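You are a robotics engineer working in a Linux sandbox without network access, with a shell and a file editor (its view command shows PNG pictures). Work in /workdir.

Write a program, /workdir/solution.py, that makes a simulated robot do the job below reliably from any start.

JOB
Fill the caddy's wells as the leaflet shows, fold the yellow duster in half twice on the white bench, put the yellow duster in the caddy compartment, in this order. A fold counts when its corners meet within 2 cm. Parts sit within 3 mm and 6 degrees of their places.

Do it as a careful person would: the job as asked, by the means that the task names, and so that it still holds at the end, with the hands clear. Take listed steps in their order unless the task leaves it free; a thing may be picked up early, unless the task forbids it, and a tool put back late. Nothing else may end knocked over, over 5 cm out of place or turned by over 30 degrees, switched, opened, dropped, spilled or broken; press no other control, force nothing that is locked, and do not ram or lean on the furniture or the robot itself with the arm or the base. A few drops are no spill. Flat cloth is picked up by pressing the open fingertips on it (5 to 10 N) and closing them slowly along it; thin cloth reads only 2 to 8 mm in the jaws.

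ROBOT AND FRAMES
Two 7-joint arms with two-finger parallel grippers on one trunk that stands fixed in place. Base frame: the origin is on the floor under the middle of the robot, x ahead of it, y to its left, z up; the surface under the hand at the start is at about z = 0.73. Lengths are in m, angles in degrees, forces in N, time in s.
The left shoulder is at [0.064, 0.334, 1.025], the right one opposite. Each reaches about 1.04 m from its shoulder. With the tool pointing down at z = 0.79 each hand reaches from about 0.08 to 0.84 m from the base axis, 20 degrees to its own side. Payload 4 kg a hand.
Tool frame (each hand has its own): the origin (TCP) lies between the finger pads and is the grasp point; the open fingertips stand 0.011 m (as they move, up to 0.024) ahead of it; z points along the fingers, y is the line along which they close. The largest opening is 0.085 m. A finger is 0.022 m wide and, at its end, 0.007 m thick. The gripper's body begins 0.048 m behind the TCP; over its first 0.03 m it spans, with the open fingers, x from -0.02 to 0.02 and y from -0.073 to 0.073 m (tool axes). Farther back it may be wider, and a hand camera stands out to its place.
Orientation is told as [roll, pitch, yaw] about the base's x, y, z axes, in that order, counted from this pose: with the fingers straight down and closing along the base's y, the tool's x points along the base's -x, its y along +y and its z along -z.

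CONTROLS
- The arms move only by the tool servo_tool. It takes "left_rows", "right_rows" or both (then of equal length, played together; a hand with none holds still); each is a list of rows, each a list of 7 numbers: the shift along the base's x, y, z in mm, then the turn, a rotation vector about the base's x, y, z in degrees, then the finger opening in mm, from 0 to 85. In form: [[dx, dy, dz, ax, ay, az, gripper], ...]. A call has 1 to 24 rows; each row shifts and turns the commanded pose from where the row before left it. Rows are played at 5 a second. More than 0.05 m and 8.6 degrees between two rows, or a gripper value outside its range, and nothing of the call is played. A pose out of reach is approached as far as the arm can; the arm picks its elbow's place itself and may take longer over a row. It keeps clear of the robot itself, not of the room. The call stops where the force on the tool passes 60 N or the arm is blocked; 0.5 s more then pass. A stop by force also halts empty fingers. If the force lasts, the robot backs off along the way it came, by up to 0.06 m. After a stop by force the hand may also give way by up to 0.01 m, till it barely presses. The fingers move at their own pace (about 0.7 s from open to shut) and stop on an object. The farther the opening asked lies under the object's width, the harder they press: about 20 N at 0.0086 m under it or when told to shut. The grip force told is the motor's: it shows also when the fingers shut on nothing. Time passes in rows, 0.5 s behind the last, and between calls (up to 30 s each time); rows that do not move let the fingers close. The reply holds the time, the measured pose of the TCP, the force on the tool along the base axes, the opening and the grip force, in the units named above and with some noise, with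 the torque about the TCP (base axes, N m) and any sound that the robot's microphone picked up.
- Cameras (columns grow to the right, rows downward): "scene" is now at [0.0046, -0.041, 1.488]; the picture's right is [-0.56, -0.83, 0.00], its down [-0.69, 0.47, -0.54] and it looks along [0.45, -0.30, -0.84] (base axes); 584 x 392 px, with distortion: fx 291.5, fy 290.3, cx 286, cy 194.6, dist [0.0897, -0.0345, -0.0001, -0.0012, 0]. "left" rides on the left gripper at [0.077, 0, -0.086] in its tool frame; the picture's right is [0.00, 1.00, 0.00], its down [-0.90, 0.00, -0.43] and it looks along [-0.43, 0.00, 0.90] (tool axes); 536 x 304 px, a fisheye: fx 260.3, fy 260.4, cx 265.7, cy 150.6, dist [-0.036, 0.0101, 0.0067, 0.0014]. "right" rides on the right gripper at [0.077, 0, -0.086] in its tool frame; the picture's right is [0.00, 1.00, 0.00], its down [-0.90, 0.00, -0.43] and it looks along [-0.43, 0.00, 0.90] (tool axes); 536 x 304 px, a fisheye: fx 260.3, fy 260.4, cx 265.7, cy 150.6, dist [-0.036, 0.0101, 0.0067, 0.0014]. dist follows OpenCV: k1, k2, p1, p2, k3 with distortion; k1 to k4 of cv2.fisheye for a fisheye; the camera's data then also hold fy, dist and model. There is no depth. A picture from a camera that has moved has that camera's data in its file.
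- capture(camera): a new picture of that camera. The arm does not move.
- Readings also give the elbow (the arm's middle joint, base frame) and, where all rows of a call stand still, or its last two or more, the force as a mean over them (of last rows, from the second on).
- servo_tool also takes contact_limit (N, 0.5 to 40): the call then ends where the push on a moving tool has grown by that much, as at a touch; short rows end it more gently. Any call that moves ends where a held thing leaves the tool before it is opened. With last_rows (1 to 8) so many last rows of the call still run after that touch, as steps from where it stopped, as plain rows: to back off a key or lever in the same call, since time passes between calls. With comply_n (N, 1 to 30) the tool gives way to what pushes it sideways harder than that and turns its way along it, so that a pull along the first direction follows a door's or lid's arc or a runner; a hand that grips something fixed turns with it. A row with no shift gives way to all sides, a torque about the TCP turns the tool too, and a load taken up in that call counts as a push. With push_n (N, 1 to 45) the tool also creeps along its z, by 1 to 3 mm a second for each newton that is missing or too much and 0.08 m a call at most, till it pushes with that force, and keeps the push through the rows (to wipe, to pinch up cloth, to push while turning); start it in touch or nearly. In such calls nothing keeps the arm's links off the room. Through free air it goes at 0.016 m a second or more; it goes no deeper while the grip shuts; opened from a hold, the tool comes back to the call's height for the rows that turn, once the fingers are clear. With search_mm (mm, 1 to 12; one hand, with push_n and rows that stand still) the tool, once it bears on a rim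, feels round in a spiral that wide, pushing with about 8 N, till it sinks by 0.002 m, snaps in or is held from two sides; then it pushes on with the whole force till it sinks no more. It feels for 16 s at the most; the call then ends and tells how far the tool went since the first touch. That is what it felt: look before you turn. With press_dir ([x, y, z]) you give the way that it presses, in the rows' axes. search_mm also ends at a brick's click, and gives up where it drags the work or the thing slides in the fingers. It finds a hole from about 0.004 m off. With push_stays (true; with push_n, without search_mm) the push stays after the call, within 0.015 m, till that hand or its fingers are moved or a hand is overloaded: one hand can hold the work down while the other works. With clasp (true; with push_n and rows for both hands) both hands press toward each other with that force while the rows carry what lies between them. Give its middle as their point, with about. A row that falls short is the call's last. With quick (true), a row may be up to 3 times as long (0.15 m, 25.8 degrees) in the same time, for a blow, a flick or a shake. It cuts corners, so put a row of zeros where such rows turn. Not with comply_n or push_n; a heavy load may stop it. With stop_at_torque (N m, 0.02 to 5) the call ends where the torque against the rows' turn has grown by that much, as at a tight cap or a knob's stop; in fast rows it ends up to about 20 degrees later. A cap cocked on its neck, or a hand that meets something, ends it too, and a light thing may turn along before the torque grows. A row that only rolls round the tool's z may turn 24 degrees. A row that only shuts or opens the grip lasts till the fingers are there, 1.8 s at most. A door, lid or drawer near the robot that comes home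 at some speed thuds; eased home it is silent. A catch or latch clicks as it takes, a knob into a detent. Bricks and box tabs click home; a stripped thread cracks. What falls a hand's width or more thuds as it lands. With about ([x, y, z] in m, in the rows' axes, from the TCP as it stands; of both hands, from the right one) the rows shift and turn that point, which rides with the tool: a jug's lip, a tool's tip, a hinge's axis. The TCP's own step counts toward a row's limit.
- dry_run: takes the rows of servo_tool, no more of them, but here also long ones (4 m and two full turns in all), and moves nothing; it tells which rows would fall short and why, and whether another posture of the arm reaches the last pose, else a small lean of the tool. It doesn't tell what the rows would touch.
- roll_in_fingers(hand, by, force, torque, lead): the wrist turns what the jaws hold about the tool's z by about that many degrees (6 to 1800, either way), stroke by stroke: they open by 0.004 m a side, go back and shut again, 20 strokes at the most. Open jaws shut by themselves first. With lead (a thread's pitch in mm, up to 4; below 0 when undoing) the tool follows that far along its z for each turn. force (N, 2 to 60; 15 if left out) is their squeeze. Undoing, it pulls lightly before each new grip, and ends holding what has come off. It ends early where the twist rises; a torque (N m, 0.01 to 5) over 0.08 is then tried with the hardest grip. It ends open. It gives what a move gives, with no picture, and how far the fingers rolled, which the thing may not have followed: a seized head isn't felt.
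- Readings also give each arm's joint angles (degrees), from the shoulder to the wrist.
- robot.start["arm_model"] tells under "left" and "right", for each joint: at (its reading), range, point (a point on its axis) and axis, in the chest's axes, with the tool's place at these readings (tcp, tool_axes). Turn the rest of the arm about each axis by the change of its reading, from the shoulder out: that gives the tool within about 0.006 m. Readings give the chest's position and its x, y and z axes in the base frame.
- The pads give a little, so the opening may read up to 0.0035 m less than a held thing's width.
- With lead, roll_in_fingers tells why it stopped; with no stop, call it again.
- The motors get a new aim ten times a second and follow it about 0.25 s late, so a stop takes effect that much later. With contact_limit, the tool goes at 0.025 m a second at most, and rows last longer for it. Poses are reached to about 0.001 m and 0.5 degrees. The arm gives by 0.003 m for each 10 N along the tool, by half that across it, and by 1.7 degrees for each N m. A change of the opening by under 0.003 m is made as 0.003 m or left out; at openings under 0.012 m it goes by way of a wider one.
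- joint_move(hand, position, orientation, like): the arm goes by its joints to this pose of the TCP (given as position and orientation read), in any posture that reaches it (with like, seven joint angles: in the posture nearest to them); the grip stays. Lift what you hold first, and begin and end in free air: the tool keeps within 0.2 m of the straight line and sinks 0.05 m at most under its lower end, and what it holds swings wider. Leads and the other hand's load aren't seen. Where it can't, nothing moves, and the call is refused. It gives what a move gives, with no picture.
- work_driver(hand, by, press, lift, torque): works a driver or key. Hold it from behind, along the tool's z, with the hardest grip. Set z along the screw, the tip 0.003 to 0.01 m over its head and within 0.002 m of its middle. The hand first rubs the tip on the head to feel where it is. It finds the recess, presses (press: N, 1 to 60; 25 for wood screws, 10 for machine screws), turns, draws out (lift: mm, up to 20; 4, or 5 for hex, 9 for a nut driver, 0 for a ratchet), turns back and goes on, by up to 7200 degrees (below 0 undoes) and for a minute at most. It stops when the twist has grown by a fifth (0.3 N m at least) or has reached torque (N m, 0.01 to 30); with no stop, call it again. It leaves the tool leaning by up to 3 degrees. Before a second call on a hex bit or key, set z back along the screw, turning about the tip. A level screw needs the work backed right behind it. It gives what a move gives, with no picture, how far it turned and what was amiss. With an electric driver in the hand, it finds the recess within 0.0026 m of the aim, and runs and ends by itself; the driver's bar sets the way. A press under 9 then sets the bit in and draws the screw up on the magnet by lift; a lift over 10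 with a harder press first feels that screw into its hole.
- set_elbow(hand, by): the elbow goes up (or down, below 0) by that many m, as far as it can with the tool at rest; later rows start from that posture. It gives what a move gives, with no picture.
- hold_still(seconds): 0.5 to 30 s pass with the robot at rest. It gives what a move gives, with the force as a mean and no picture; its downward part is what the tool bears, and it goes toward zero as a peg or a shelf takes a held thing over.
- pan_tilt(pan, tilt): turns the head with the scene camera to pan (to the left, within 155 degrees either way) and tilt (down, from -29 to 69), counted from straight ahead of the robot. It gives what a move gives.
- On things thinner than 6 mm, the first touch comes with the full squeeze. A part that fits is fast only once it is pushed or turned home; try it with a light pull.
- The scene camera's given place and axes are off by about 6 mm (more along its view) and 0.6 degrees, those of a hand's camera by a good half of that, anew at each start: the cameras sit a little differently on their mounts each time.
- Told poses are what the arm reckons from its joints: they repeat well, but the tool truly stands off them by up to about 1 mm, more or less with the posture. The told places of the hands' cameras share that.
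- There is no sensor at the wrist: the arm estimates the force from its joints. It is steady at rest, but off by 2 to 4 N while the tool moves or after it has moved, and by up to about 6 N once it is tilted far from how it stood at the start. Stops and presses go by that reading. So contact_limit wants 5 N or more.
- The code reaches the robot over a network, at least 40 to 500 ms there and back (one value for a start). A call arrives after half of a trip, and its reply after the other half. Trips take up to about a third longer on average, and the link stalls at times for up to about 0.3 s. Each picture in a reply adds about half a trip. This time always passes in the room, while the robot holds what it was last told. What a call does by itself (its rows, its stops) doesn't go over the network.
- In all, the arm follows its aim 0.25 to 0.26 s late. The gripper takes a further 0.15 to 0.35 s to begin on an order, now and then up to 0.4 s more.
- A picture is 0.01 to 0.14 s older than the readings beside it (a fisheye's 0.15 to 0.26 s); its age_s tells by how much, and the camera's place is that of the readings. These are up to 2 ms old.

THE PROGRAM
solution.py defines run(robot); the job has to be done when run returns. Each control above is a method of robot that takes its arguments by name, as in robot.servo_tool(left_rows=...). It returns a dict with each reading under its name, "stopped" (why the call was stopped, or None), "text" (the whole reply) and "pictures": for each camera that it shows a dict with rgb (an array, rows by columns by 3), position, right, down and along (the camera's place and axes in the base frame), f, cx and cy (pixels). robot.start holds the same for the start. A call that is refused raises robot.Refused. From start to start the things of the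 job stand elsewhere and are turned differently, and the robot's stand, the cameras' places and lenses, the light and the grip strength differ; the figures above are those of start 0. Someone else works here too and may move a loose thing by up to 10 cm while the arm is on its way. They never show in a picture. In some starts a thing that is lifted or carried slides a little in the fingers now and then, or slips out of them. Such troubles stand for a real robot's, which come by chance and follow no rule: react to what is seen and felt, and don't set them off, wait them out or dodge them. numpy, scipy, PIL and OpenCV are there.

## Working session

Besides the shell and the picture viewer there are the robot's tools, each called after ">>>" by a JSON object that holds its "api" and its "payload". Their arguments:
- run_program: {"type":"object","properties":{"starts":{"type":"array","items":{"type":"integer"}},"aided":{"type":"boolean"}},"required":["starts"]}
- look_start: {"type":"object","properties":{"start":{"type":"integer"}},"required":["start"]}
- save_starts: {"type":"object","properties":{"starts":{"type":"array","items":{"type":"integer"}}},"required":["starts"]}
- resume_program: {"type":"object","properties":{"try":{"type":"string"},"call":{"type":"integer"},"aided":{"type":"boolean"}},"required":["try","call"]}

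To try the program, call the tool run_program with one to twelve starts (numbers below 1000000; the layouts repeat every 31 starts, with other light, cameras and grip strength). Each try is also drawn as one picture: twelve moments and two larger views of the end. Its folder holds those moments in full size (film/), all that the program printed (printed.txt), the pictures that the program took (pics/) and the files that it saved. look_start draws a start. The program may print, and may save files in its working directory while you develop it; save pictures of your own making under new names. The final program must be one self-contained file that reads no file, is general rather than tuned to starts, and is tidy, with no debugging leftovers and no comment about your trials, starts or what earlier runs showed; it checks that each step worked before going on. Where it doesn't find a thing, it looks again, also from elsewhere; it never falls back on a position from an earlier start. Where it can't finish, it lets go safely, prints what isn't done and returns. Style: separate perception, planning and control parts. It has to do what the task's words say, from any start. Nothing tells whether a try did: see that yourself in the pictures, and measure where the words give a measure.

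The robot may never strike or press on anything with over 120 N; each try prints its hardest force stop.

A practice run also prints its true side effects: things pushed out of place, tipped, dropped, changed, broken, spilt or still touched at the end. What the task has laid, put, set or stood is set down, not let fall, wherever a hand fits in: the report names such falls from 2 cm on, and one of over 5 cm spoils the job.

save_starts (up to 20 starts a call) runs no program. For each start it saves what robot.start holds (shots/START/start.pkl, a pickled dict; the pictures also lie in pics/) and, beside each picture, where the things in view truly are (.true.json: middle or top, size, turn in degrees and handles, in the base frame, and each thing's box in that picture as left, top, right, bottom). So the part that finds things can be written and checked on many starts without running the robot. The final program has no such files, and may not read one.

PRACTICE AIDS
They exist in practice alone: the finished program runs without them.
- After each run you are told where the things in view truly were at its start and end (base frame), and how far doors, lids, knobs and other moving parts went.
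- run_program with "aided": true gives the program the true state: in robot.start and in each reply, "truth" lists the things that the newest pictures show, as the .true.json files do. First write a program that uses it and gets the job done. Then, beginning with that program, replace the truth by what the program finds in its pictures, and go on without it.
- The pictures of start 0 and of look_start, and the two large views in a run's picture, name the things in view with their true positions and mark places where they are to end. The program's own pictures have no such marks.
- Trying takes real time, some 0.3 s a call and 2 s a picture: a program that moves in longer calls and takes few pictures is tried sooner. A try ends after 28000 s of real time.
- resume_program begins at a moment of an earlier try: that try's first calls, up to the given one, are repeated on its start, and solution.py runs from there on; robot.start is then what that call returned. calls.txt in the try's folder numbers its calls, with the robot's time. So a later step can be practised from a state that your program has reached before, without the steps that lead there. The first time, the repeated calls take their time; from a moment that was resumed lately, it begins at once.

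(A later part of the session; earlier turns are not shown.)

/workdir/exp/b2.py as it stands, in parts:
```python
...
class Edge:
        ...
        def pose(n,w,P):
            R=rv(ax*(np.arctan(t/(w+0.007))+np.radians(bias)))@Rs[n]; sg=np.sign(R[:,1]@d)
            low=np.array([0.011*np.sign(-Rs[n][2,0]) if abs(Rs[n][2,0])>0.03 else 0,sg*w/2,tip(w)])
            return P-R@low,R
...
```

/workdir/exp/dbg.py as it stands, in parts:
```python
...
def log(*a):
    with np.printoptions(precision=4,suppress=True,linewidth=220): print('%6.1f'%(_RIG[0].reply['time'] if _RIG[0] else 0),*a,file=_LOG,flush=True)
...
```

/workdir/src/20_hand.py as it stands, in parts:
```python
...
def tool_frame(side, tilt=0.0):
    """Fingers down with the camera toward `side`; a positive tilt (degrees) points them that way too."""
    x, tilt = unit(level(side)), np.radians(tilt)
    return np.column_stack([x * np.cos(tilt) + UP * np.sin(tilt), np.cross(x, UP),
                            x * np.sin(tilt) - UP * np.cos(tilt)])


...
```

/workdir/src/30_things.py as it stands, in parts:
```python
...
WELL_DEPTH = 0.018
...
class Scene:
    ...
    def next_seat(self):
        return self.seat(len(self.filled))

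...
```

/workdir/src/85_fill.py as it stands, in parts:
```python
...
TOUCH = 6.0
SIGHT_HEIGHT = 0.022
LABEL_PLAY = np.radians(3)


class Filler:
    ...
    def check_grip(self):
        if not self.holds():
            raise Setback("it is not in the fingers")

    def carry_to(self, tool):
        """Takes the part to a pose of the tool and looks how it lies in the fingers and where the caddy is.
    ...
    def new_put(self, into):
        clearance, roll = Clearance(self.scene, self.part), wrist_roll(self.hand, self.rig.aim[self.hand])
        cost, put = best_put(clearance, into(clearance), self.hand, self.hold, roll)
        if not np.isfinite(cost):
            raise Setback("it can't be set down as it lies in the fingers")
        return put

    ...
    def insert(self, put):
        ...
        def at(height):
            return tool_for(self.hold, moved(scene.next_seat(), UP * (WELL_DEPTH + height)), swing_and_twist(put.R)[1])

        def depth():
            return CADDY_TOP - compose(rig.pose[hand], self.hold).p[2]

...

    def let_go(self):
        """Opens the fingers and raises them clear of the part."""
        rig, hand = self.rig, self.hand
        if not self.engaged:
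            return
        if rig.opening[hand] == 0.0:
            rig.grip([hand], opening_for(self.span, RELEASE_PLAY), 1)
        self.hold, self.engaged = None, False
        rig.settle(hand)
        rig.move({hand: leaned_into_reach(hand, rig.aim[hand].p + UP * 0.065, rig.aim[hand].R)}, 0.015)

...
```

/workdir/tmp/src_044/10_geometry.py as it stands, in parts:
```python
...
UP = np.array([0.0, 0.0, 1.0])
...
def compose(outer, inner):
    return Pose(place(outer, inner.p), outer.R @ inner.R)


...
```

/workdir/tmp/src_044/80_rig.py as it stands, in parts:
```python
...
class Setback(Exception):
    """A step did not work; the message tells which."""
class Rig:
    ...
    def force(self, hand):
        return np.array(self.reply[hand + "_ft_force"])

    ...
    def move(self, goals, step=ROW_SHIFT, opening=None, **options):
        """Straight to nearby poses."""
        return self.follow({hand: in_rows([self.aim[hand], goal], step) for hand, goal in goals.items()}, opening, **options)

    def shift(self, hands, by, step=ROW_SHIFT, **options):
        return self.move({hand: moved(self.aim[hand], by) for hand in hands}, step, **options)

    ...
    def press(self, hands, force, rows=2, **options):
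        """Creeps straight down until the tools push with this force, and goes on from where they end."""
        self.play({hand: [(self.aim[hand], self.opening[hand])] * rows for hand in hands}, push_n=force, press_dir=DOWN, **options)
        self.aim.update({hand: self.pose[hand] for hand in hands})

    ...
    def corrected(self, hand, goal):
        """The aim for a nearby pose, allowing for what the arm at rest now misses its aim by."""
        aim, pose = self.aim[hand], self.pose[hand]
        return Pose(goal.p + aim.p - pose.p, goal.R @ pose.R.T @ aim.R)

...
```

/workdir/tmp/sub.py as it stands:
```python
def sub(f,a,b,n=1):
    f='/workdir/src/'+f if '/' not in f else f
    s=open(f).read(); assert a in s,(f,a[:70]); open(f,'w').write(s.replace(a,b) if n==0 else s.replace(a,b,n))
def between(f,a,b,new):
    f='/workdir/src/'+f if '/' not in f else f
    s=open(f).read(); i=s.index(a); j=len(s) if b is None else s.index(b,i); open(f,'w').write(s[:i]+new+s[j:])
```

```bash
cd /workdir; cat > tmp/e.py <<'E'
from sub import *
between('85_fill.py','        def depth():','    def let_go(self):','''        def way_left():
            return compose(rig.pose[hand], self.hold).p[2] - scene.next_seat().p[2]

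        for _ in range(5):
            if not self.carry_to(at(SIGHT_HEIGHT)):
                put = self.new_put(into_well)
                continue
            rig.move({hand: rig.corrected(hand, at(0.005))}, 0.01)
            rig.shift([hand], -UP * (WELL_DEPTH + 0.01), 0.0025, contact_limit=TOUCH + 1)
            log('DOWN',(compose(rig.pose[hand], self.hold).p-scene.next_seat().p)@tool_frame(at(0).R[:,0])*1000,rig.force(hand))
            for enough, feeling in ((0.003, {}), (SEATED, {}), (SEATED, {"search_mm": 2.5})):
                if way_left() > enough:
                    rig.press([hand], 8, rows=8, **feeling)
                    log('FELT',feeling,(compose(rig.pose[hand], self.hold).p-scene.next_seat().p)@tool_frame(at(0).R[:,0])*1000,rig.force(hand))
            self.check_grip()
            if way_left() <= SEATED:
                rig.shift([hand], UP * 0.001)
                scene.parts[part] = scene.next_seat()
                return
            rig.shift([hand], UP * (max(WELL_DEPTH - way_left(), 0.0) + 0.008), 0.004)
        raise Setback("it would not go into its well")

''')
sub('85_fill.py','SIGHT_HEIGHT = 0.022\n','SIGHT_HEIGHT = 0.022\nSEATED = 0.005\n')
E
PYTHONPATH=tmp python3 tmp/e.py; grep -n "SEATED" src/*.py | cut -c1-150; cat src/55_parts.py; sleep 100; diff tmp/plan_new.txt tmp/plan_after.txt | grep '^<' | cut -c1-170
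```

```text
src/55_parts.py:205:    log('SEATED',part.name,round(share,2),round((pose.p[2]-seat.p[2])*1000,1),round(colour_agreement(views, stub_of(part), pose),2
src/85_fill.py:7:SEATED = 0.005
src/85_fill.py:190:            for enough, feeling in ((0.003, {}), (SEATED, {}), (SEATED, {"search_mm": 2.5})):
src/85_fill.py:195:            if way_left() <= SEATED:
# --------------------------------------------------------------------------------------
# Perception: the parts
# --------------------------------------------------------------------------------------

SURE, LIKELY = 0.42, 0.3
NO_CURVE = (np.zeros((0, 3)), np.zeros((0, 3)))


def unhidden(part, eye, points):
    """Which points of a part's surface the part itself doesn't hide from an eye in its frame."""
    rays = points[:, None] + unit(eye - points)[:, None] * np.arange(0.002, 0.06, 0.002)[:, None]
    return np.all(length(rays[..., :2]) >= radius_of(part, rays[..., 2]) - 0.0002, axis=1)


def part_edges(part, eye):
    """The flanks and the rims of a part that make edges, seen from an eye in its frame."""
    profile = np.array([(0.0, part.profile[0][1]), *part.profile, (0.0, height_of(part))])
    spokes = along(np.linspace(0, 2 * np.pi, 48, endpoint=False))
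    flanks, rims, facing = [NO_CURVE], [], []
    for (r0, z0), (r1, z1) in zip(profile, profile[1:]):
        facing.append((z1 - z0) * (spokes @ eye - r0) > (r1 - r0) * (eye[2] - z0))
        if z1 - z0 > 0.003 and 0 < facing[-1].sum() < len(spokes):
            grazing = (r0 + (r1 - r0) / (z1 - z0) * (eye[2] - z0)) / length(eye[:2])
            for spoke in along(heading(eye) + np.arccos(grazing) * np.array([-1, 1])):
                flanks.append(segment(r0 * spoke + UP * z0, r1 * spoke + UP * z1, int((z1 - z0) / 0.002)))
    for (r, z), below, above in zip(part.profile, facing, facing[1:]):
        shows = (below | above) if z == height_of(part) else (below != above)
        rims.append((UP * z + r * spokes[shows], np.cross(UP, spokes[shows])))
    return [(points[unhidden(part, eye, points)], tangents[unhidden(part, eye, points)])
            for points, tangents in (joined(flanks), joined(rims))]


def views_of(views, point, most=6):
    """The nearest of the views that show a point."""
    showing = [view for view in views if view.sample(view.valid, point[None])[1][0]]
    return sorted(showing, key=lambda view: length(view.camera.p - point))[:most]


def nudged(pose, pivot, axes, values):
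    """A pose shifted along three axes and turned about them through a point of its own."""
    R = turn(axes @ values[3:6]) @ pose.R
    return Pose(place(pose, pivot) + axes @ values[:3] - R @ pivot, R)


def refine_part(views, part, pose, spread, reaches):
    """The part's pose near a guess, and the share of its edges that show there."""
    curves = [(view, curve) for view in views for curve in part_edges(part, local_to(pose, view.camera.p))]

    def model(v):
        frame = nudged(pose, UP * height_of(part) / 2, np.eye(3), v)
        return [placed_outline(view, frame, curve) for view, curve in curves]

    fit = fit_outlines(model, np.zeros(6), spread, reaches)
    flanks, rims = 1 - np.sum((fit.shown - fit.hits)[::2]) / max(fit.shown[::2].sum(), 12), share_found(fit, slice(1, None, 2))
    return nudged(pose, UP * height_of(part) / 2, np.eye(3), fit.values), min(share_found(fit), rims + 0.15, flanks + 0.3)


def surface_colours(view, part, pose, points, normals):
    """The colours at points of a part, and how squarely the view shows each."""
    eye = local_to(pose, view.camera.p)
    colours, shown = view.sample(view.colour, place(pose, points))
    return colours, np.maximum(np.sum(unit(eye - points) * normals, axis=1) - 0.15, 0) * shown * unhidden(part, eye, points)


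def plain_heights(part):
    """Heights from the part's foot to its top, but for those of its label."""
    heights = np.linspace(part.profile[0][1] + 0.004, height_of(part) - 0.002, 14)
    low, high = part.label[:2] if part.label else (1.0, 1.0)
    return heights[(heights < low - 0.003) | (heights > high + 0.003)]


def colour_agreement(views, part, pose):
    """From 0 to 1: how well the colours where the part would show are the part's."""
    points, tangents = joined(circle(UP * z, radius_of(part, z), 16) for z in plain_heights(part))
    lid = circle(UP * height_of(part), 0.6 * part.profile[-1][0], 16)[0]
    points, normals = np.vstack([points, lid]), np.vstack([np.cross(tangents, UP), np.tile(UP, (16, 1))])
    bands = np.searchsorted([top for top, _ in part.bands], points[:, 2])
    total = weight = 0.0
    for view in views:
        colours, facing = surface_colours(view, part, pose, points, normals)
        match = np.choose(bands, [likeness(colours, colour, 0.5) for _, colour in part.bands])
        total, weight = total + match @ facing, weight + facing.sum()
    return total / max(weight, 1.0)


def find_label(views, part, pose):
    """The turn about its axis that gives the part's pose its label, and from 0 to 1 how much of that shows."""
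    low, high, colour, arc = part.label
    angles = np.radians(np.arange(0, 360, 2))
    heights = np.linspace(max(low, part.profile[0][1] + 0.002), high, 5) + np.linspace(-0.001, 0.001, 5)
    normals = np.tile(along(angles), (len(heights), 1))
    points = normals * radius_of(part, high) + UP * np.repeat(heights, len(angles))[:, None]
    body, step = tint(colour_of(part, high)), tint(colour) - tint(colour_of(part, high))
    step[0] *= colour == WHITE
    votes = np.zeros(len(angles))
    for view in views:
        colours, facing = surface_colours(view, part, pose, points, normals)
        shares = np.clip((tint(colours) - body) @ step / (step @ step), 0, 1).reshape(len(heights), -1)
        facing = facing.reshape(len(heights), -1)
        votes += np.clip(np.max(shares * (facing > 0), axis=0) * 4 - 1.6, -1, 1) * facing.mean(axis=0)
    apart = abs(wrap(angles[:, None] - angles))
    covered = apart < np.radians(arc / 2)
    scores = (covered + 0.02 * np.cos(apart)) @ votes
    shown = covered[np.argmax(scores)] @ np.maximum(votes, 0)
    return wrap(angles[np.argmax(scores)] - np.pi), min(shown / 12, 1.0)


def is_lying(pose):
    return abs(pose.R[2, 2]) < 0.7


def flipped(part, pose):
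    """The pose with the part's two ends changed over."""
    return Pose(place(pose, UP * height_of(part)), pose.R * [1.0, -1.0, -1.0])


def lying_pose(part, middle, yaw, support):
    R = turn(UP * yaw) @ turn([0.0, np.pi / 2, 0.0])
    return Pose(level(middle, support + radius_of(part)) - R[:, 2] * height_of(part) / 2, R)


def peaks(score, count, apart):
    """The cells of the highest peaks of a map."""
    rows, columns = np.nonzero(score == ndimage.maximum_filter(score, apart))
    order = np.argsort(-score[rows, columns])[:count]
    return list(zip(rows[order], columns[order]))


def weakest_side(grid, layer, sides, yaw=0.0):
    """For an outline set on each cell in turn, the step down across it, mostly by its weakest side."""
    steps = [grid.match(layer, *contrast_marks(side, 0.004), yaw) for side in sides]
    return np.min(steps, axis=0) + 0.3 * np.mean(steps, axis=0)


def sides_lying(part):
    """The outline from above of a part that lies along x: its foot, one flank, its top and the other flank."""
    heights = np.linspace(0.002, height_of(part) - 0.001, 12)
    flank = np.column_stack([heights - height_of(part) / 2, radius_of(part, heights), 0 * heights])
    other, forward = flank * [1, -1, 1], np.tile([1.0, 0.0, 0.0], (12, 1))
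    return [segment(flank[0], other[0], 8), (other, forward), segment(other[-1], flank[-1], 8), (flank, -forward)]


def part_guesses(views, part, grid, ground, free):
    """Likely poses of a part, standing or lying, on the free cells of a grid."""
    radius, height = radius_of(part), height_of(part)
    if is_white(part):
        images = {WHITE: [np.clip(view.colour.min(axis=2), 0.6, 1.2) for view in views]}
        quarters = list(zip(*(np.split(column, 4) for column in circle(np.zeros(3), radius, 32))))
        standing = np.max([weakest_side(grid, grid.paint(views, images[WHITE], floor + height, 0.8), quarters)
                           - (abs(ground - floor) > 0.01) for floor in np.unique(ground)], axis=0)
    else:
        images = {colour: [likeness(view.colour, colour, 0.5) for view in views] for _, colour in part.bands}
        standing = sum(grid.match(grid.paint(views, images[colour_of(part, z)], ground + z),
                                  circle(np.zeros(3), 0.7 * radius_of(part, z), 12)[0], np.ones(12))
                       for z in np.linspace(0.1, 1.0, 5) * height)
    guesses = [upright(*grid.points[row, column, :2], floor, 0.0) for row, column in peaks(np.where(free, standing, -9), 3, 9)
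               for floor in np.unique(ground[max(row - 2, 0):row + 3, max(column - 2, 0):column + 3])]
    layer = sum(grid.paint(views, pictures, ground + radius + 0.004, np.median(pictures[0]))
                for colour, pictures in images.items() if colour != STEEL)
    yaws = np.radians(np.arange(0, 360, 15))
    lying = np.array([weakest_side(grid, layer, sides_lying(part), yaw) for yaw in yaws])
    for cell in peaks(np.where(free, lying.max(axis=0), -9), 2, 15):
        guess = lying_pose(part, grid.points[cell], yaws[np.argmax(lying[(slice(None), *cell)])], ground[cell])
        guesses += [guess, flipped(part, guess)]
    return guesses


def clear_views(views, point, bodies):
    """The views that show a point, without the bodies that stand before it."""
    def before(view):
        return [body for body in bodies if length(body - view.camera.p).min() < length(point - view.camera.p)]

    return [view.without(before(view)) for view in views_of(views, point)]


def check_part(views, scene, part, guess):
    """The guess refined on the views that show it, and from 0 to 1 how sure that is the part.

    A single view can't tell height or lean, so these then stay as guessed. The views disagree a little,
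    so each of them is judged by its own fit.
    """
    views = clear_views(views, place(guess, UP * height_of(part) * 0.7), scene.bodies(without=[part]))
    if not views:
        return guess, 0.0
    sunk = float(scene.ground(guess.p) - guess.p[2])
    shape = stub_of(part, min(sunk, WELL_DEPTH)) if sunk > 0.003 and guess.R[2, 2] > 0.8 else part
    rise, lean = (0.004, 0.03 if is_lying(guess) else 0.08) if len(views) > 1 else (0.0004, 0.004)
    lean = (lean, lean, 0.15 if is_lying(guess) else 1e-4)
    pose, _ = refine_part(views, shape, guess, (0.004, 0.004, rise, *lean), (7, 4))
    pose, share = refine_part(views, shape, pose, (0.002, 0.002, rise, *lean), (3, 2, 2))
    colour = np.sqrt(colour_agreement(views, shape, pose))
    if share * colour > 0.15:
        shares = [refine_part([view], shape, pose, (0.001, 0.001, 0.001, 0.02, 0.02, 1e-4), (4, 3, 2))[1] for view in views]
        share = max(share, np.mean(np.sort(shares)[len(shares) // 4:]))
    return pose, share * colour


def is_seated(views, scene, part, well):
    """Whether the part stands upright in this well, right down on its floor."""
    seat = scene.seat(well)
    views = clear_views(views, place(seat, UP * height_of(part)), scene.bodies(without=[part]))
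    if not views:
        return False
    pose, share = refine_part(views, stub_of(part), seat, (0.0004, 0.0004, 0.004, 0.02, 0.02, 1e-4), (7, 4, 3, 2))
    log('SEATED',part.name,round(share,2),round((pose.p[2]-seat.p[2])*1000,1),round(colour_agreement(views, stub_of(part), pose),2))
    return share > 0.4 and abs(pose.p[2] - seat.p[2]) < 0.003 and colour_agreement(views, stub_of(part), pose) > 0.2


def right_way_up(views, part, pose):
    """The white tube looks the same from both ends but for its stripe."""
    if not is_white(part):
        return pose
    views = views_of(views, middle_of(part, pose))
    other = flipped(part, pose)
    return other if find_label(views, part, other)[1] > find_label(views, part, pose)[1] + 0.1 else pose


def settled(scene, part, pose):
    """A part seen nearly upright and nearly on the ground stands on it. The more slender, the better its lean shows."""
    ground = float(scene.ground(pose.p, radius_of(part, 0.0) * 0.5))
    if pose.R[2, 2] > np.cos(0.3 * radius_of(part) / height_of(part)) and abs(pose.p[2] - ground) < 0.004:
        return upright(*middle_of(part, pose)[:2], ground, 0.0)
    return pose


def overlaps(scene, part, pose):
    """Whether the part would reach well into another one."""
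    points = place(pose, part_skin(part, 0.008))
    return any(np.any(length(inside[:, :2]) < radius_of(other, inside[:, 2]) - 0.005)
               for other, its_pose in scene.parts.items() if other is not part for inside in [local_to(its_pose, points)])


def leaning_guesses(views, part, near):
    """The poses with the middle near a point, leaning any way, at which the part is best covered with its own colours."""
    cell, half, play = 0.003, 22, 8
    spots = near + cell * lattice(*[np.arange(-half, half + 1)] * 3)
    volumes = {}
    for _, colour in part.bands:
        values, shown = np.array([view.sample(likeness(view.colour, colour, 0.5) ** 0.5, spots) for view in views]).swapaxes(0, 1)
        volume = np.sum(values * shown, axis=0) / np.maximum(shown.sum(axis=0), 2)
        volumes[colour] = np.lib.stride_tricks.sliding_window_view(volume, (2 * play + 1,) * 3)
    found = []
    for lean in np.radians(np.arange(0, 181, 12)):
        for R in turn(lean * circle(np.zeros(3), 1.0, int(30 * np.sin(lean)) + 1)[0]):
            total = 0.0
            for z in plain_heights(part):
                ring = circle(UP * (z - height_of(part) / 2), 0.85 * radius_of(part, z), 6)[0] @ R.T
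                total += volumes[colour_of(part, z)][tuple(np.round(ring / cell).astype(int).T + half - play)].sum(axis=0)
            middle = near + cell * (np.array(np.unravel_index(np.argmax(total), total.shape)) - play)
            found.append((total.max(), Pose(middle - R[:, 2] * height_of(part) / 2, R)))
    return [pose for _, pose in sorted(found, key=lambda option: -option[0])[:6]]


def best_pose(views, scene, part, guesses):
    """The likeliest pose of a part and how sure that is. Where no guess fits well, the part may lean near the best one."""
    def checked(poses):
        return [check_part(views, scene, part, pose) for pose in poses if len(views_of(views, middle_of(part, pose))) > 1]

    found = checked(guesses)
    pose, score = max(found, key=lambda option: option[1], default=(None, 0.0))
    if 0.12 < score < SURE + 0.08:
        middle = middle_of(part, pose)
        found += checked(leaning_guesses(clear_views(views, middle, scene.bodies()), part, middle))
    return max((option for option in found if not overlaps(scene, part, option[0])), key=lambda option: option[1], default=(None, 0.0))


def find_parts(views, scene, least):
    """Enters in the scene those of the missing parts that the views show at least this surely."""
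    grid = Grid(scene.bench, (-BENCH_DEPTH / 2, BENCH_DEPTH / 2), (-BENCH_WIDTH / 2, BENCH_WIDTH / 2 + 0.01), 0.003)
    x, y, _ = np.moveaxis(local_to(scene.leaflet, grid.points), -1, 0)
    free, ground = (x < 0) | (y > LEAFLET_WIDTH / 2), scene.ground(grid.points)
    for part in sorted(scene.missing(), key=is_white):
        for body in scene.bodies():
            free[grid.cells(body)] = False
        guesses = part_guesses(views, part, grid, ground, ndimage.binary_erosion(free, iterations=2))
        pose, score = best_pose(views, scene, part, guesses + [moved(scene.next_seat(), UP * height) for height in (0.0, 0.008)])
        if score > least:
            scene.parts[part] = settled(scene, part, right_way_up(views, part, pose))


def refine_held(view, part, hold, spread):
    """A held part's pose in the tool frame near a guess, and from 0 to 1 how well it fits."""
    for reaches, share in (((8, 5, 3), 1.0), ((3, 2, 2), 0.5)):
        curves = part_edges(part, local_to(compose(view.tool, hold), view.camera.p))
        guess = hold

        def model(v):
            frame = compose(view.tool, nudged(guess, UP * height_of(part) / 2, np.eye(3), v))
            return [placed_outline(view, frame, curve) for curve in curves]

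        fit = fit_outlines(model, np.zeros(6), np.array(spread) * share, reaches)
        hold = nudged(guess, UP * height_of(part) / 2, np.eye(3), fit.values)
    return hold, share_found(fit) * colour_agreement([view], part, compose(view.tool, hold)) ** 0.25


def find_held(view, part, hold):
    """A held part's pose in the tool frame, and how well it fits.

    One picture hardly tells depth and lean, so these stay as they were unless the part has clearly slid.
    """
    firm, share = refine_held(view, part, hold, (0.003, 0.001, 0.0004, 0.005, 0.005, 0.002))
    starts = [nudged(hold, UP * height_of(part) / 2, np.eye(3), np.array([0, 0, slide, 0, lean, 0]))
              for slide in (-0.007, 0.0, 0.007, 0.014, 0.021) for lean in (0.0, 0.2, -0.2)]
    slid, slid_share = max((refine_held(view, part, start, (0.004, 0.001, 0.004, 0.008, 0.08, 0.002)) for start in starts),
                           key=lambda found: found[1])
    apart = abs(slid.p[2] - firm.p[2]) > 0.002 or slid.R[:, 2] @ firm.R[:, 2] < np.cos(np.radians(2.5))
    return (slid, slid_share) if apart and slid_share > share + 0.08 else (firm, share)
```

```bash
cd /workdir; sed -i 's/\bSEATED\b/SEAT_PLAY/g' src/85_fill.py; cat src/87_fold.py; wc -l tmp/plan_new.txt; grep NONE tmp/plan_new.txt
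```

```text
# --------------------------------------------------------------------------------------
# Control: folding and stowing the duster
# --------------------------------------------------------------------------------------

GIVE = 0.0003
ONE_LAYER = 0.0012


class Folder:
    """Folds the duster and stows it. `touch` tells, by hand, where the pinched cloth is in the tool frame."""

    def __init__(self, bench):
        self.bench, self.rig, self.scene = bench, bench.rig, bench.scene
        self.ahead, self.left = self.scene.bench.R.T[:2]
        self.sheet, self.glimpse, self.touch = None, None, {}

    def middle(self):
        return frame_of(self.sheet.corners)

    def find(self, stage, near):
        """Finds the duster's corners from over a point; the more often it has to look elsewhere, the fewer will do."""
        self.bench.use("right")
        views, aside = [], [0 * UP, 0 * UP, -self.left, self.ahead, -self.ahead, self.left]
        for way, enough in zip(aside, (4, 3, 2, 2, 2, 1)):
            views.append(self.bench.look_over(near + 0.08 * way, BENCH_TOP, (-0.035, 0.0, 0.1 + 0.6 * stage.width)))
            self.sheet = find_duster(views, self.scene, stage)
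            log('FIND', len(views), self.sheet and (self.sheet.shown * 1, MM(self.sheet.corners), (size_errors(self.sheet, stage) * 1000).round()))
            if self.sheet is not None:
                if self.sheet.shown.sum() >= enough:
                    return
                near = (self.sheet.corners.sum(axis=0) + self.sheet.corners[~self.sheet.shown].sum(axis=0)) / (8 - self.sheet.shown.sum())
        raise Setback("the duster was not found")

    def glance(self, stage, hands):
        """Looks from where these hands are whether the duster has been moved, and if so finds it anew."""
        sheet = find_duster([self.rig.look(hand) for hand in hands], self.scene, stage)
        log('GLANCE', sheet and (sheet.shown * 1, MM(sheet.corners), lies_as_before(self.scene, sheet, self.sheet)))
        if sheet is not None and sheet.shown.all():
            self.sheet = sheet
        elif not any(lies_as_before(self.scene, sheet, before) for before in (self.sheet, self.glimpse) if sheet and before):
            self.find(stage, frame_of((sheet or self.sheet).corners).p)
        self.glimpse = sheet

    def hover(self, pinches, lift):
        for hand, pinch in pinches.items():
            pose = pinch_pose(pinch, lift=lift)
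            self.bench.travel(hand, leaned_into_reach(hand, pose.p, pose.R), pinch.width)

    def is_over(self, pinches):
        return all(length(level(self.rig.aim[hand].p - pinch_pose(pinch).p)) < 0.02
                   and length(turn_vector(self.rig.aim[hand].R @ pinch_pose(pinch).R.T)) < 0.3 for hand, pinch in pinches.items())

    def set_on(self, pinches, force):
        """Sets the open fingertips on the cloth with this force, and tells how high each hand is then aimed."""
        rig = self.rig
        rig.move({hand: pinch_pose(pinch, lift=0.03) for hand, pinch in pinches.items()})
        rig.move({hand: pinch_pose(pinch, lift=0.004) for hand, pinch in pinches.items()}, 0.012)
        rig.settle(*pinches)
        rig.move({hand: pinch_pose(pinch, lift=0.003) for hand, pinch in pinches.items()})
        rig.press(list(pinches), force, rows=6)
        lifts = {hand: rig.pose[hand].p[2] - pinch_pose(pinch).p[2] - GIVE * force for hand, pinch in pinches.items()}
        log('PRESS', [(round(lifts[hand] * 1000, 1), round(tilt_of(pinch)), rig.force(hand)[2]) for hand, pinch in pinches.items()])
        rig.aim.update({hand: pinch_pose(pinch, lift=lifts[hand]) for hand, pinch in pinches.items()})
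        return lifts

    def pinch(self, pinches, force):
        """Closes the fingers slowly along the cloth, easing off for the last of it, and tells the poses of what they hold."""
        rig, last = self.rig, 0.012
        lifts = self.set_on(pinches, force)
        width = max(pinch.width for pinch in pinches.values())
        openings = np.linspace(width, last, round((width - last) / 0.007) + 1)
        for wider, opening in zip(openings, openings[1:]):
            poses = {hand: pinch_pose(pinch, opening, lifts[hand]) for hand, pinch in pinches.items()}
            rig.play({hand: [(pose, wider), (pose, opening)] for hand, pose in poses.items()})
        log('GATHERED', [rig.force(hand) for hand in pinches])
        eased = {hand: moved(poses[hand], UP * (GIVE * force + 0.001)) for hand in pinches}
        if rig.play({hand: [(pose, last), (pose, 0.0), (pose, 0.0)] for hand, pose in eased.items()}):
            rig.play({hand: [(pose, 0.0)] * 2 for hand, pose in eased.items()})
        for _ in range(5):
            before = [rig.width(hand) for hand in pinches]
            rig.wait(1.0)
            if np.allclose(before, [rig.width(hand) for hand in pinches], atol=0.0003):
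                break
        log('FIRM', [rig.width(hand) * 1000 for hand in pinches])
        self.touch = {hand: local_to(rig.aim[hand], pinch.anchor) for hand, pinch in pinches.items()}
        return self.held()

    def held(self):
        return {hand: Pose(place(self.rig.aim[hand], touch), self.rig.aim[hand].R) for hand, touch in self.touch.items()}

    def holds(self):
        return all(self.rig.width(hand) > ONE_LAYER for hand in self.touch)

    def carry(self, stations, step=0.012, floor=LOWEST_FINGER):
        stopped = self.rig.follow(carrying(self.touch, stations, step, floor))
        if stopped or not self.holds():
            raise Setback(f"the duster was not carried through: {stopped or 'it left the fingers'}")

    def release(self, hand, opening, away):
        """Opens the fingers a little and slides them out of the cloth."""
        rig = self.rig
        del self.touch[hand]
        rise = max(lowest(rig.aim[hand], 0.003) - lowest(rig.aim[hand], opening), 0.0)
        rig.play({hand: [(moved(rig.aim[hand], UP * rise), opening)] * 3})
        rig.shift([hand], away, 0.008)
        rig.move({hand: leaned_into_reach(hand, rig.aim[hand].p + UP * 0.06, rig.aim[hand].R)}, 0.02)

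    def unpinch(self, pinches):
        """Spreads out again what the fingers have gathered."""
        rig, self.touch = self.rig, {}
        rig.move({hand: pinch_pose(pinch, 0.0, -0.002) for hand, pinch in pinches.items()})
        rig.play({hand: [(pinch_pose(pinch, opening, -0.002), opening) for opening in np.linspace(0.008, pinch.width + 0.012, 12)]
                  for hand, pinch in pinches.items()})
        rig.shift(list(pinches), UP * 0.04)

    def slide(self, stage, pinch, frames):
        """Slides the duster through frames under two fingertips, unless it turns out to have been moved meanwhile."""
        rig, hand = self.rig, "right"
        self.bench.use(hand)
        self.hover({hand: pinch}, 0.12)
        self.glance(stage, [hand])
        if length(self.middle().p - frames[0].p) > 0.01 or not self.is_over({hand: pinch}):
            return False
        self.set_on({hand: pinch}, 6)
        stopped = rig.follow({hand: in_rows(sliding(rig.aim[hand], frames), 0.008)})
        rig.shift([hand], UP * 0.03, 0.01)
        if stopped:
            raise Setback(f"the duster could not be slid along: {stopped}")
        self.find(stage, frames[-1].p)
        rel('twisted' if len(frames) > 5 else 'dragged')
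        return True

    def draw(self, stage, by):
        frames = [moved(self.middle(), share * by) for share in (0.0, 0.5, 1.0)]
        pinch = drag_pinch(low_terrain(self.scene), "right", frames, 0.0 if stage is QUARTERED else 0.07)
        if pinch is None:
            raise Setback("the duster is out of reach")
        self.slide(stage, pinch, frames)

    def draw_into_place(self):
        """Slides the flat duster to where both hands can take it well."""
        scene = self.scene
        for attempt in range(5):
            frame = self.middle()
            spot = folding_spot(scene, frame)
            if spot is None:
                raise Setback("there is no room to fold the duster")
            terrain = low_terrain(scene)
            log('SPOT', MM(frame.p), MM(spot.p), spot_cost(scene, terrain, frame), spot_cost(scene, terrain, spot))
            if spot_cost(scene, terrain, frame) < spot_cost(scene, terrain, spot) + 2 + 2 * attempt:
                return
            self.draw(FLAT, spot.p - frame.p)

    def take_ridge(self):
        """Pinches the middle line of the flat duster at both ends, and tells the poses of what the fingers hold."""
        rig, scene = self.rig, self.scene
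        for attempt in range(6):
            self.draw_into_place()
            before = self.middle()
            pinches = ridge_pinches(low_terrain(scene), before)
            if pinches is None:
                continue
            self.hover(dict(reversed(pinches.items())), 0.11)
            self.glance(FLAT, HANDS)
            rel('flat')
            pinches = ridge_pinches(low_terrain(scene), self.middle())
            if pinches is None or not self.is_over(pinches):
                continue
            held = self.pinch(pinches, 6)
            sides = np.array([flanks(rig.look(hand), pinch.anchor, unit(level(self.middle().p - pinch.anchor))) for hand, pinch in pinches.items()])
            log('FLANKS', sides.ravel() * 1000)
            rel('pinched', pinches)
            if self.holds() and not np.any(abs(np.diff(sides)) > 0.009 + 0.001 * attempt):
                return held
            self.unpinch(pinches)
        raise Setback("the duster's middle could not be pinched up")

    def fold_once(self):
        rig, scene = self.rig, self.scene
        self.bench.use("left")
        self.find(FLAT, place(scene.bench, [-0.09, -0.15, 0.0]))
        self.take_ridge()
        self.carry({hand: [pose, moved(pose, UP * 0.02)] for hand, pose in self.held().items()}, 0.004)
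        for n, stations in enumerate(ridge_ways(scene, self.held())):
            if rig.would_reach(carrying(self.touch, stations)):
                break
        else:
            raise Setback("there is no way to lay the duster down")
        log('WAY', n)
        self.carry(stations)
        self.release("left", 0.022, self.ahead * 0.02 + UP * 0.004)
        self.bench.park("left")
        rel('fold1')
        way = swing_way(scene, self.held()["right"])
        self.carry({"right": way}, 0.008)
        self.release("right", 0.022, self.left * 0.015 + UP * 0.004)
        self.find(HALVED, way[-1].p - 0.11 * self.ahead - 0.046 * self.left)
        rel('swung')
        self.check_size(HALVED)

    def check_size(self, stage):
        log('SIZE', (size_errors(self.sheet, stage) * 1000).round())
        errors = size_errors(self.sheet, stage)
        if errors.max() > 0.035 or errors.min() < -0.05:
            raise Setback("the duster's corners don't meet")

    def draw_to_edge(self, stage):
        """Sees to it that the duster's near side stands out over the bench's edge, and tells the grips that fit it."""
        for attempt in range(6):
            frame = near_side(self.sheet, stage)
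            by, grips = way_to_edge(self.scene, frame.p, stage), edge_grips(self.scene, frame)
            log('TO EDGE', by @ self.scene.bench.R * 1000)
            if abs(by @ self.ahead) < 0.004 + 0.001 * attempt and grips:
                return grips
            self.draw(stage, by)
        raise Setback("the duster could not be brought to the bench's edge")

    def turn_round(self, hand):
        """Turns the folded duster round, so that its open ends come to the bench's edge."""
        terrain = low_terrain(self.scene)
        for _ in range(5):
            frame = self.middle()
            by = way_to_edge(self.scene, frame.p - QUARTERED.depth / 2 * self.ahead + ASIDE * self.left, QUARTERED)
            plan = half_turn(terrain, hand, frame, frame.p + by) or half_turn(terrain, hand, frame, frame.p)
            if plan is None:
                self.draw(QUARTERED, (place(self.scene.bench, [-0.22, -0.2, 0.0]) - frame.p) / 2)
            elif self.slide(QUARTERED, *plan):
                return
        raise Setback("the folded duster could not be turned round")

    def take_by_faces(self, hand, stage, plan):
        """Takes the duster by its near side, and tells the grip and the way on from it.

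        plan pairs the grips that fit with their ways on, the best first.
        """
        rig, touch = self.rig, {hand: FACES_TOUCH}
        for _ in range(4):
            for grip, way in plan(self.draw_to_edge(stage)):
                down = way_in(grip)
                self.bench.travel(hand, leaned_into_reach(hand, down[0].p + UP * 0.06, down[0].R, FACES_TOUCH), FACES_WIDTH)
                rig.rearrange(hand)
                if rig.would_reach(carrying(touch, {hand: down + way}, floor=0.0)):
                    break
            else:
                raise Setback("there is no way to take the duster at the bench's edge")
            before = self.middle().p
            self.glance(stage, [hand])
            if length(self.middle().p - before) > 0.008 or length(rig.aim[hand].p - down[0].p) > 0.1:
                continue
            log('FACES', MM(grip.point), grip[2:], grip.forward @ self.scene.bench.R, round(least_bend(way)), MM(way[-1].p), round(np.degrees(np.arcsin(-way[-1].R[2, 2]))))
            stopped = rig.follow(carrying(touch, {hand: down[:3]}, 0.03, 0.0))
            rig.settle(hand)
            log('LOW', stopped, np.round(rig.reply['right_joint angles']), rig.force(hand))
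            rel('low')
            stopped = stopped or rig.follow(carrying(touch, {hand: down[2:]}, 0.01, 0.0))
            if not stopped:
                for opening in (0.03, 0.014, 0.0, 0.0):
                    rig.grip([hand], opening, 1)
                rel('clamped')
                log('CLAMP', rig.width(hand) * 1000, rig.force(hand))
                if rig.width(hand) > ONE_LAYER:
                    self.touch = touch
                    return grip, way
            rig.grip([hand], FACES_WIDTH)
            rig.follow(carrying(touch, {hand: [Pose(place(rig.aim[hand], FACES_TOUCH), rig.aim[hand].R)] + down[2::-1]}, 0.02, 0.0))
            self.find(stage, before)
        raise Setback("the duster could not be taken at the bench's edge")

    def fold_again(self):
        hand, terrain = "right", low_terrain(self.scene)

        def plan(grips):
            far_end = self.sheet.corners[1:3].mean(axis=0)
            return best_first([(0, grip, way) for grip in grips if (way := folding_way(terrain, hand, grip, far_end))])

        grip, way = self.take_by_faces(hand, HALVED, plan)
        self.carry({hand: way[:2]}, 0.008, 0.0)
        self.carry({hand: way[1:5]}, floor=0.0)
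        self.carry({hand: way[4:]}, 0.008, BENCH_TOP + 0.0055)
        rel('laid2'); log('JOINTS', np.round(self.rig.reply['right_joint angles']), self.rig.reply['right_elbow'], MM(way[-1].p))
        self.release(hand, 0.022, grip.forward * 0.035 + UP * 0.015)
        self.find(QUARTERED, way[-1].p - 0.045 * grip.forward)
        rel('fold2')
        self.check_size(QUARTERED)

    def stow(self):
        rig, scene, hand = self.rig, self.scene, "right"

        def plan(grips):
            return best_first([(onward[0], grip, way_up(grip)) for grip in grips
                               if (onward := next(stowing_ways(scene, hand, grip, way_up(grip)[-1]), None))])

        self.turn_round(hand)
        grip, up = self.take_by_faces(hand, QUARTERED, plan)
        self.carry({hand: up}, floor=0.0)
        log('LIFTED', rig.width(hand) * 1000)
        rel('hang3')
        for _ in range(3):
            way, away = self.way_into_caddy(hand, grip)
            self.carry({hand: way[:6]}, 0.02, 0.0)
            astray = self.bench.follow_caddy(past_duster(rig.look(hand)))
            log('CADDY', astray * 1000)
            if astray < 0.006:
                break
        else:
            raise Setback("the caddy does not stay in its place")
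        self.carry({hand: way[5:]}, 0.008, CADDY_FLOOR + 0.003)
        rel('laid'); log('JOINTS', np.round(self.rig.reply['right_joint angles']), self.rig.reply['right_elbow'])
        self.release(hand, 0.016, away)
        self.find(STOWED, place(scene.caddy, rectangle(*COMPARTMENT).mean(axis=0)))
        rel('end')
        if not within(scene.caddy, COMPARTMENT, self.sheet.corners, 0.012).all():
            raise Setback("the duster does not lie inside the compartment")
        self.check_size(STOWED)

    def way_into_caddy(self, hand, grip):
        """The gentlest way into the compartment that the arm can follow, and the shift that frees the fingers after it."""
        for _ in range(2):
            for cost, way, forward in stowing_ways(self.scene, hand, grip, self.held()[hand]):
                away = -forward * 0.03 + UP * 0.015
                if self.rig.would_reach(carrying(self.touch, {hand: way + [moved(way[-1], away), moved(way[-1], away + UP * 0.06)]}, floor=0.0)):
                    log('STOW', round(cost), forward @ self.scene.bench.R, np.degrees(np.arcsin(-way[-1].R[2, 2])))
                    return way, away
            self.bench.unwind(hand)
        raise Setback("there is no way to lay the duster in the compartment")

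    def let_go(self):
        """Lays down on the bench what the hands still hold, and opens them."""
        held = self.held()
        if not held:
            return
        middle = np.mean([pose.p for pose in held.values()], axis=0)
        x, y, _ = local_to(self.scene.bench, middle)
        spot = place(self.scene.bench, [np.clip(x, -0.2, -0.1), np.clip(y, -0.23, -0.13), 0.01])
        over = level(spot, max(middle[2], BENCH_TOP + 0.02 + 1.5 * min(length(level(spot - middle)), 0.12)))
        stations = {hand: [moved(pose, point - middle) for point in (middle, level(middle, over[2]), over, spot)] for hand, pose in held.items()}
        self.rig.follow(carrying(self.touch, stations), contact_limit=15)
        for hand in held:
            self.release(hand, 0.03, UP * 0.02)
31 tmp/plan_new.txt
```

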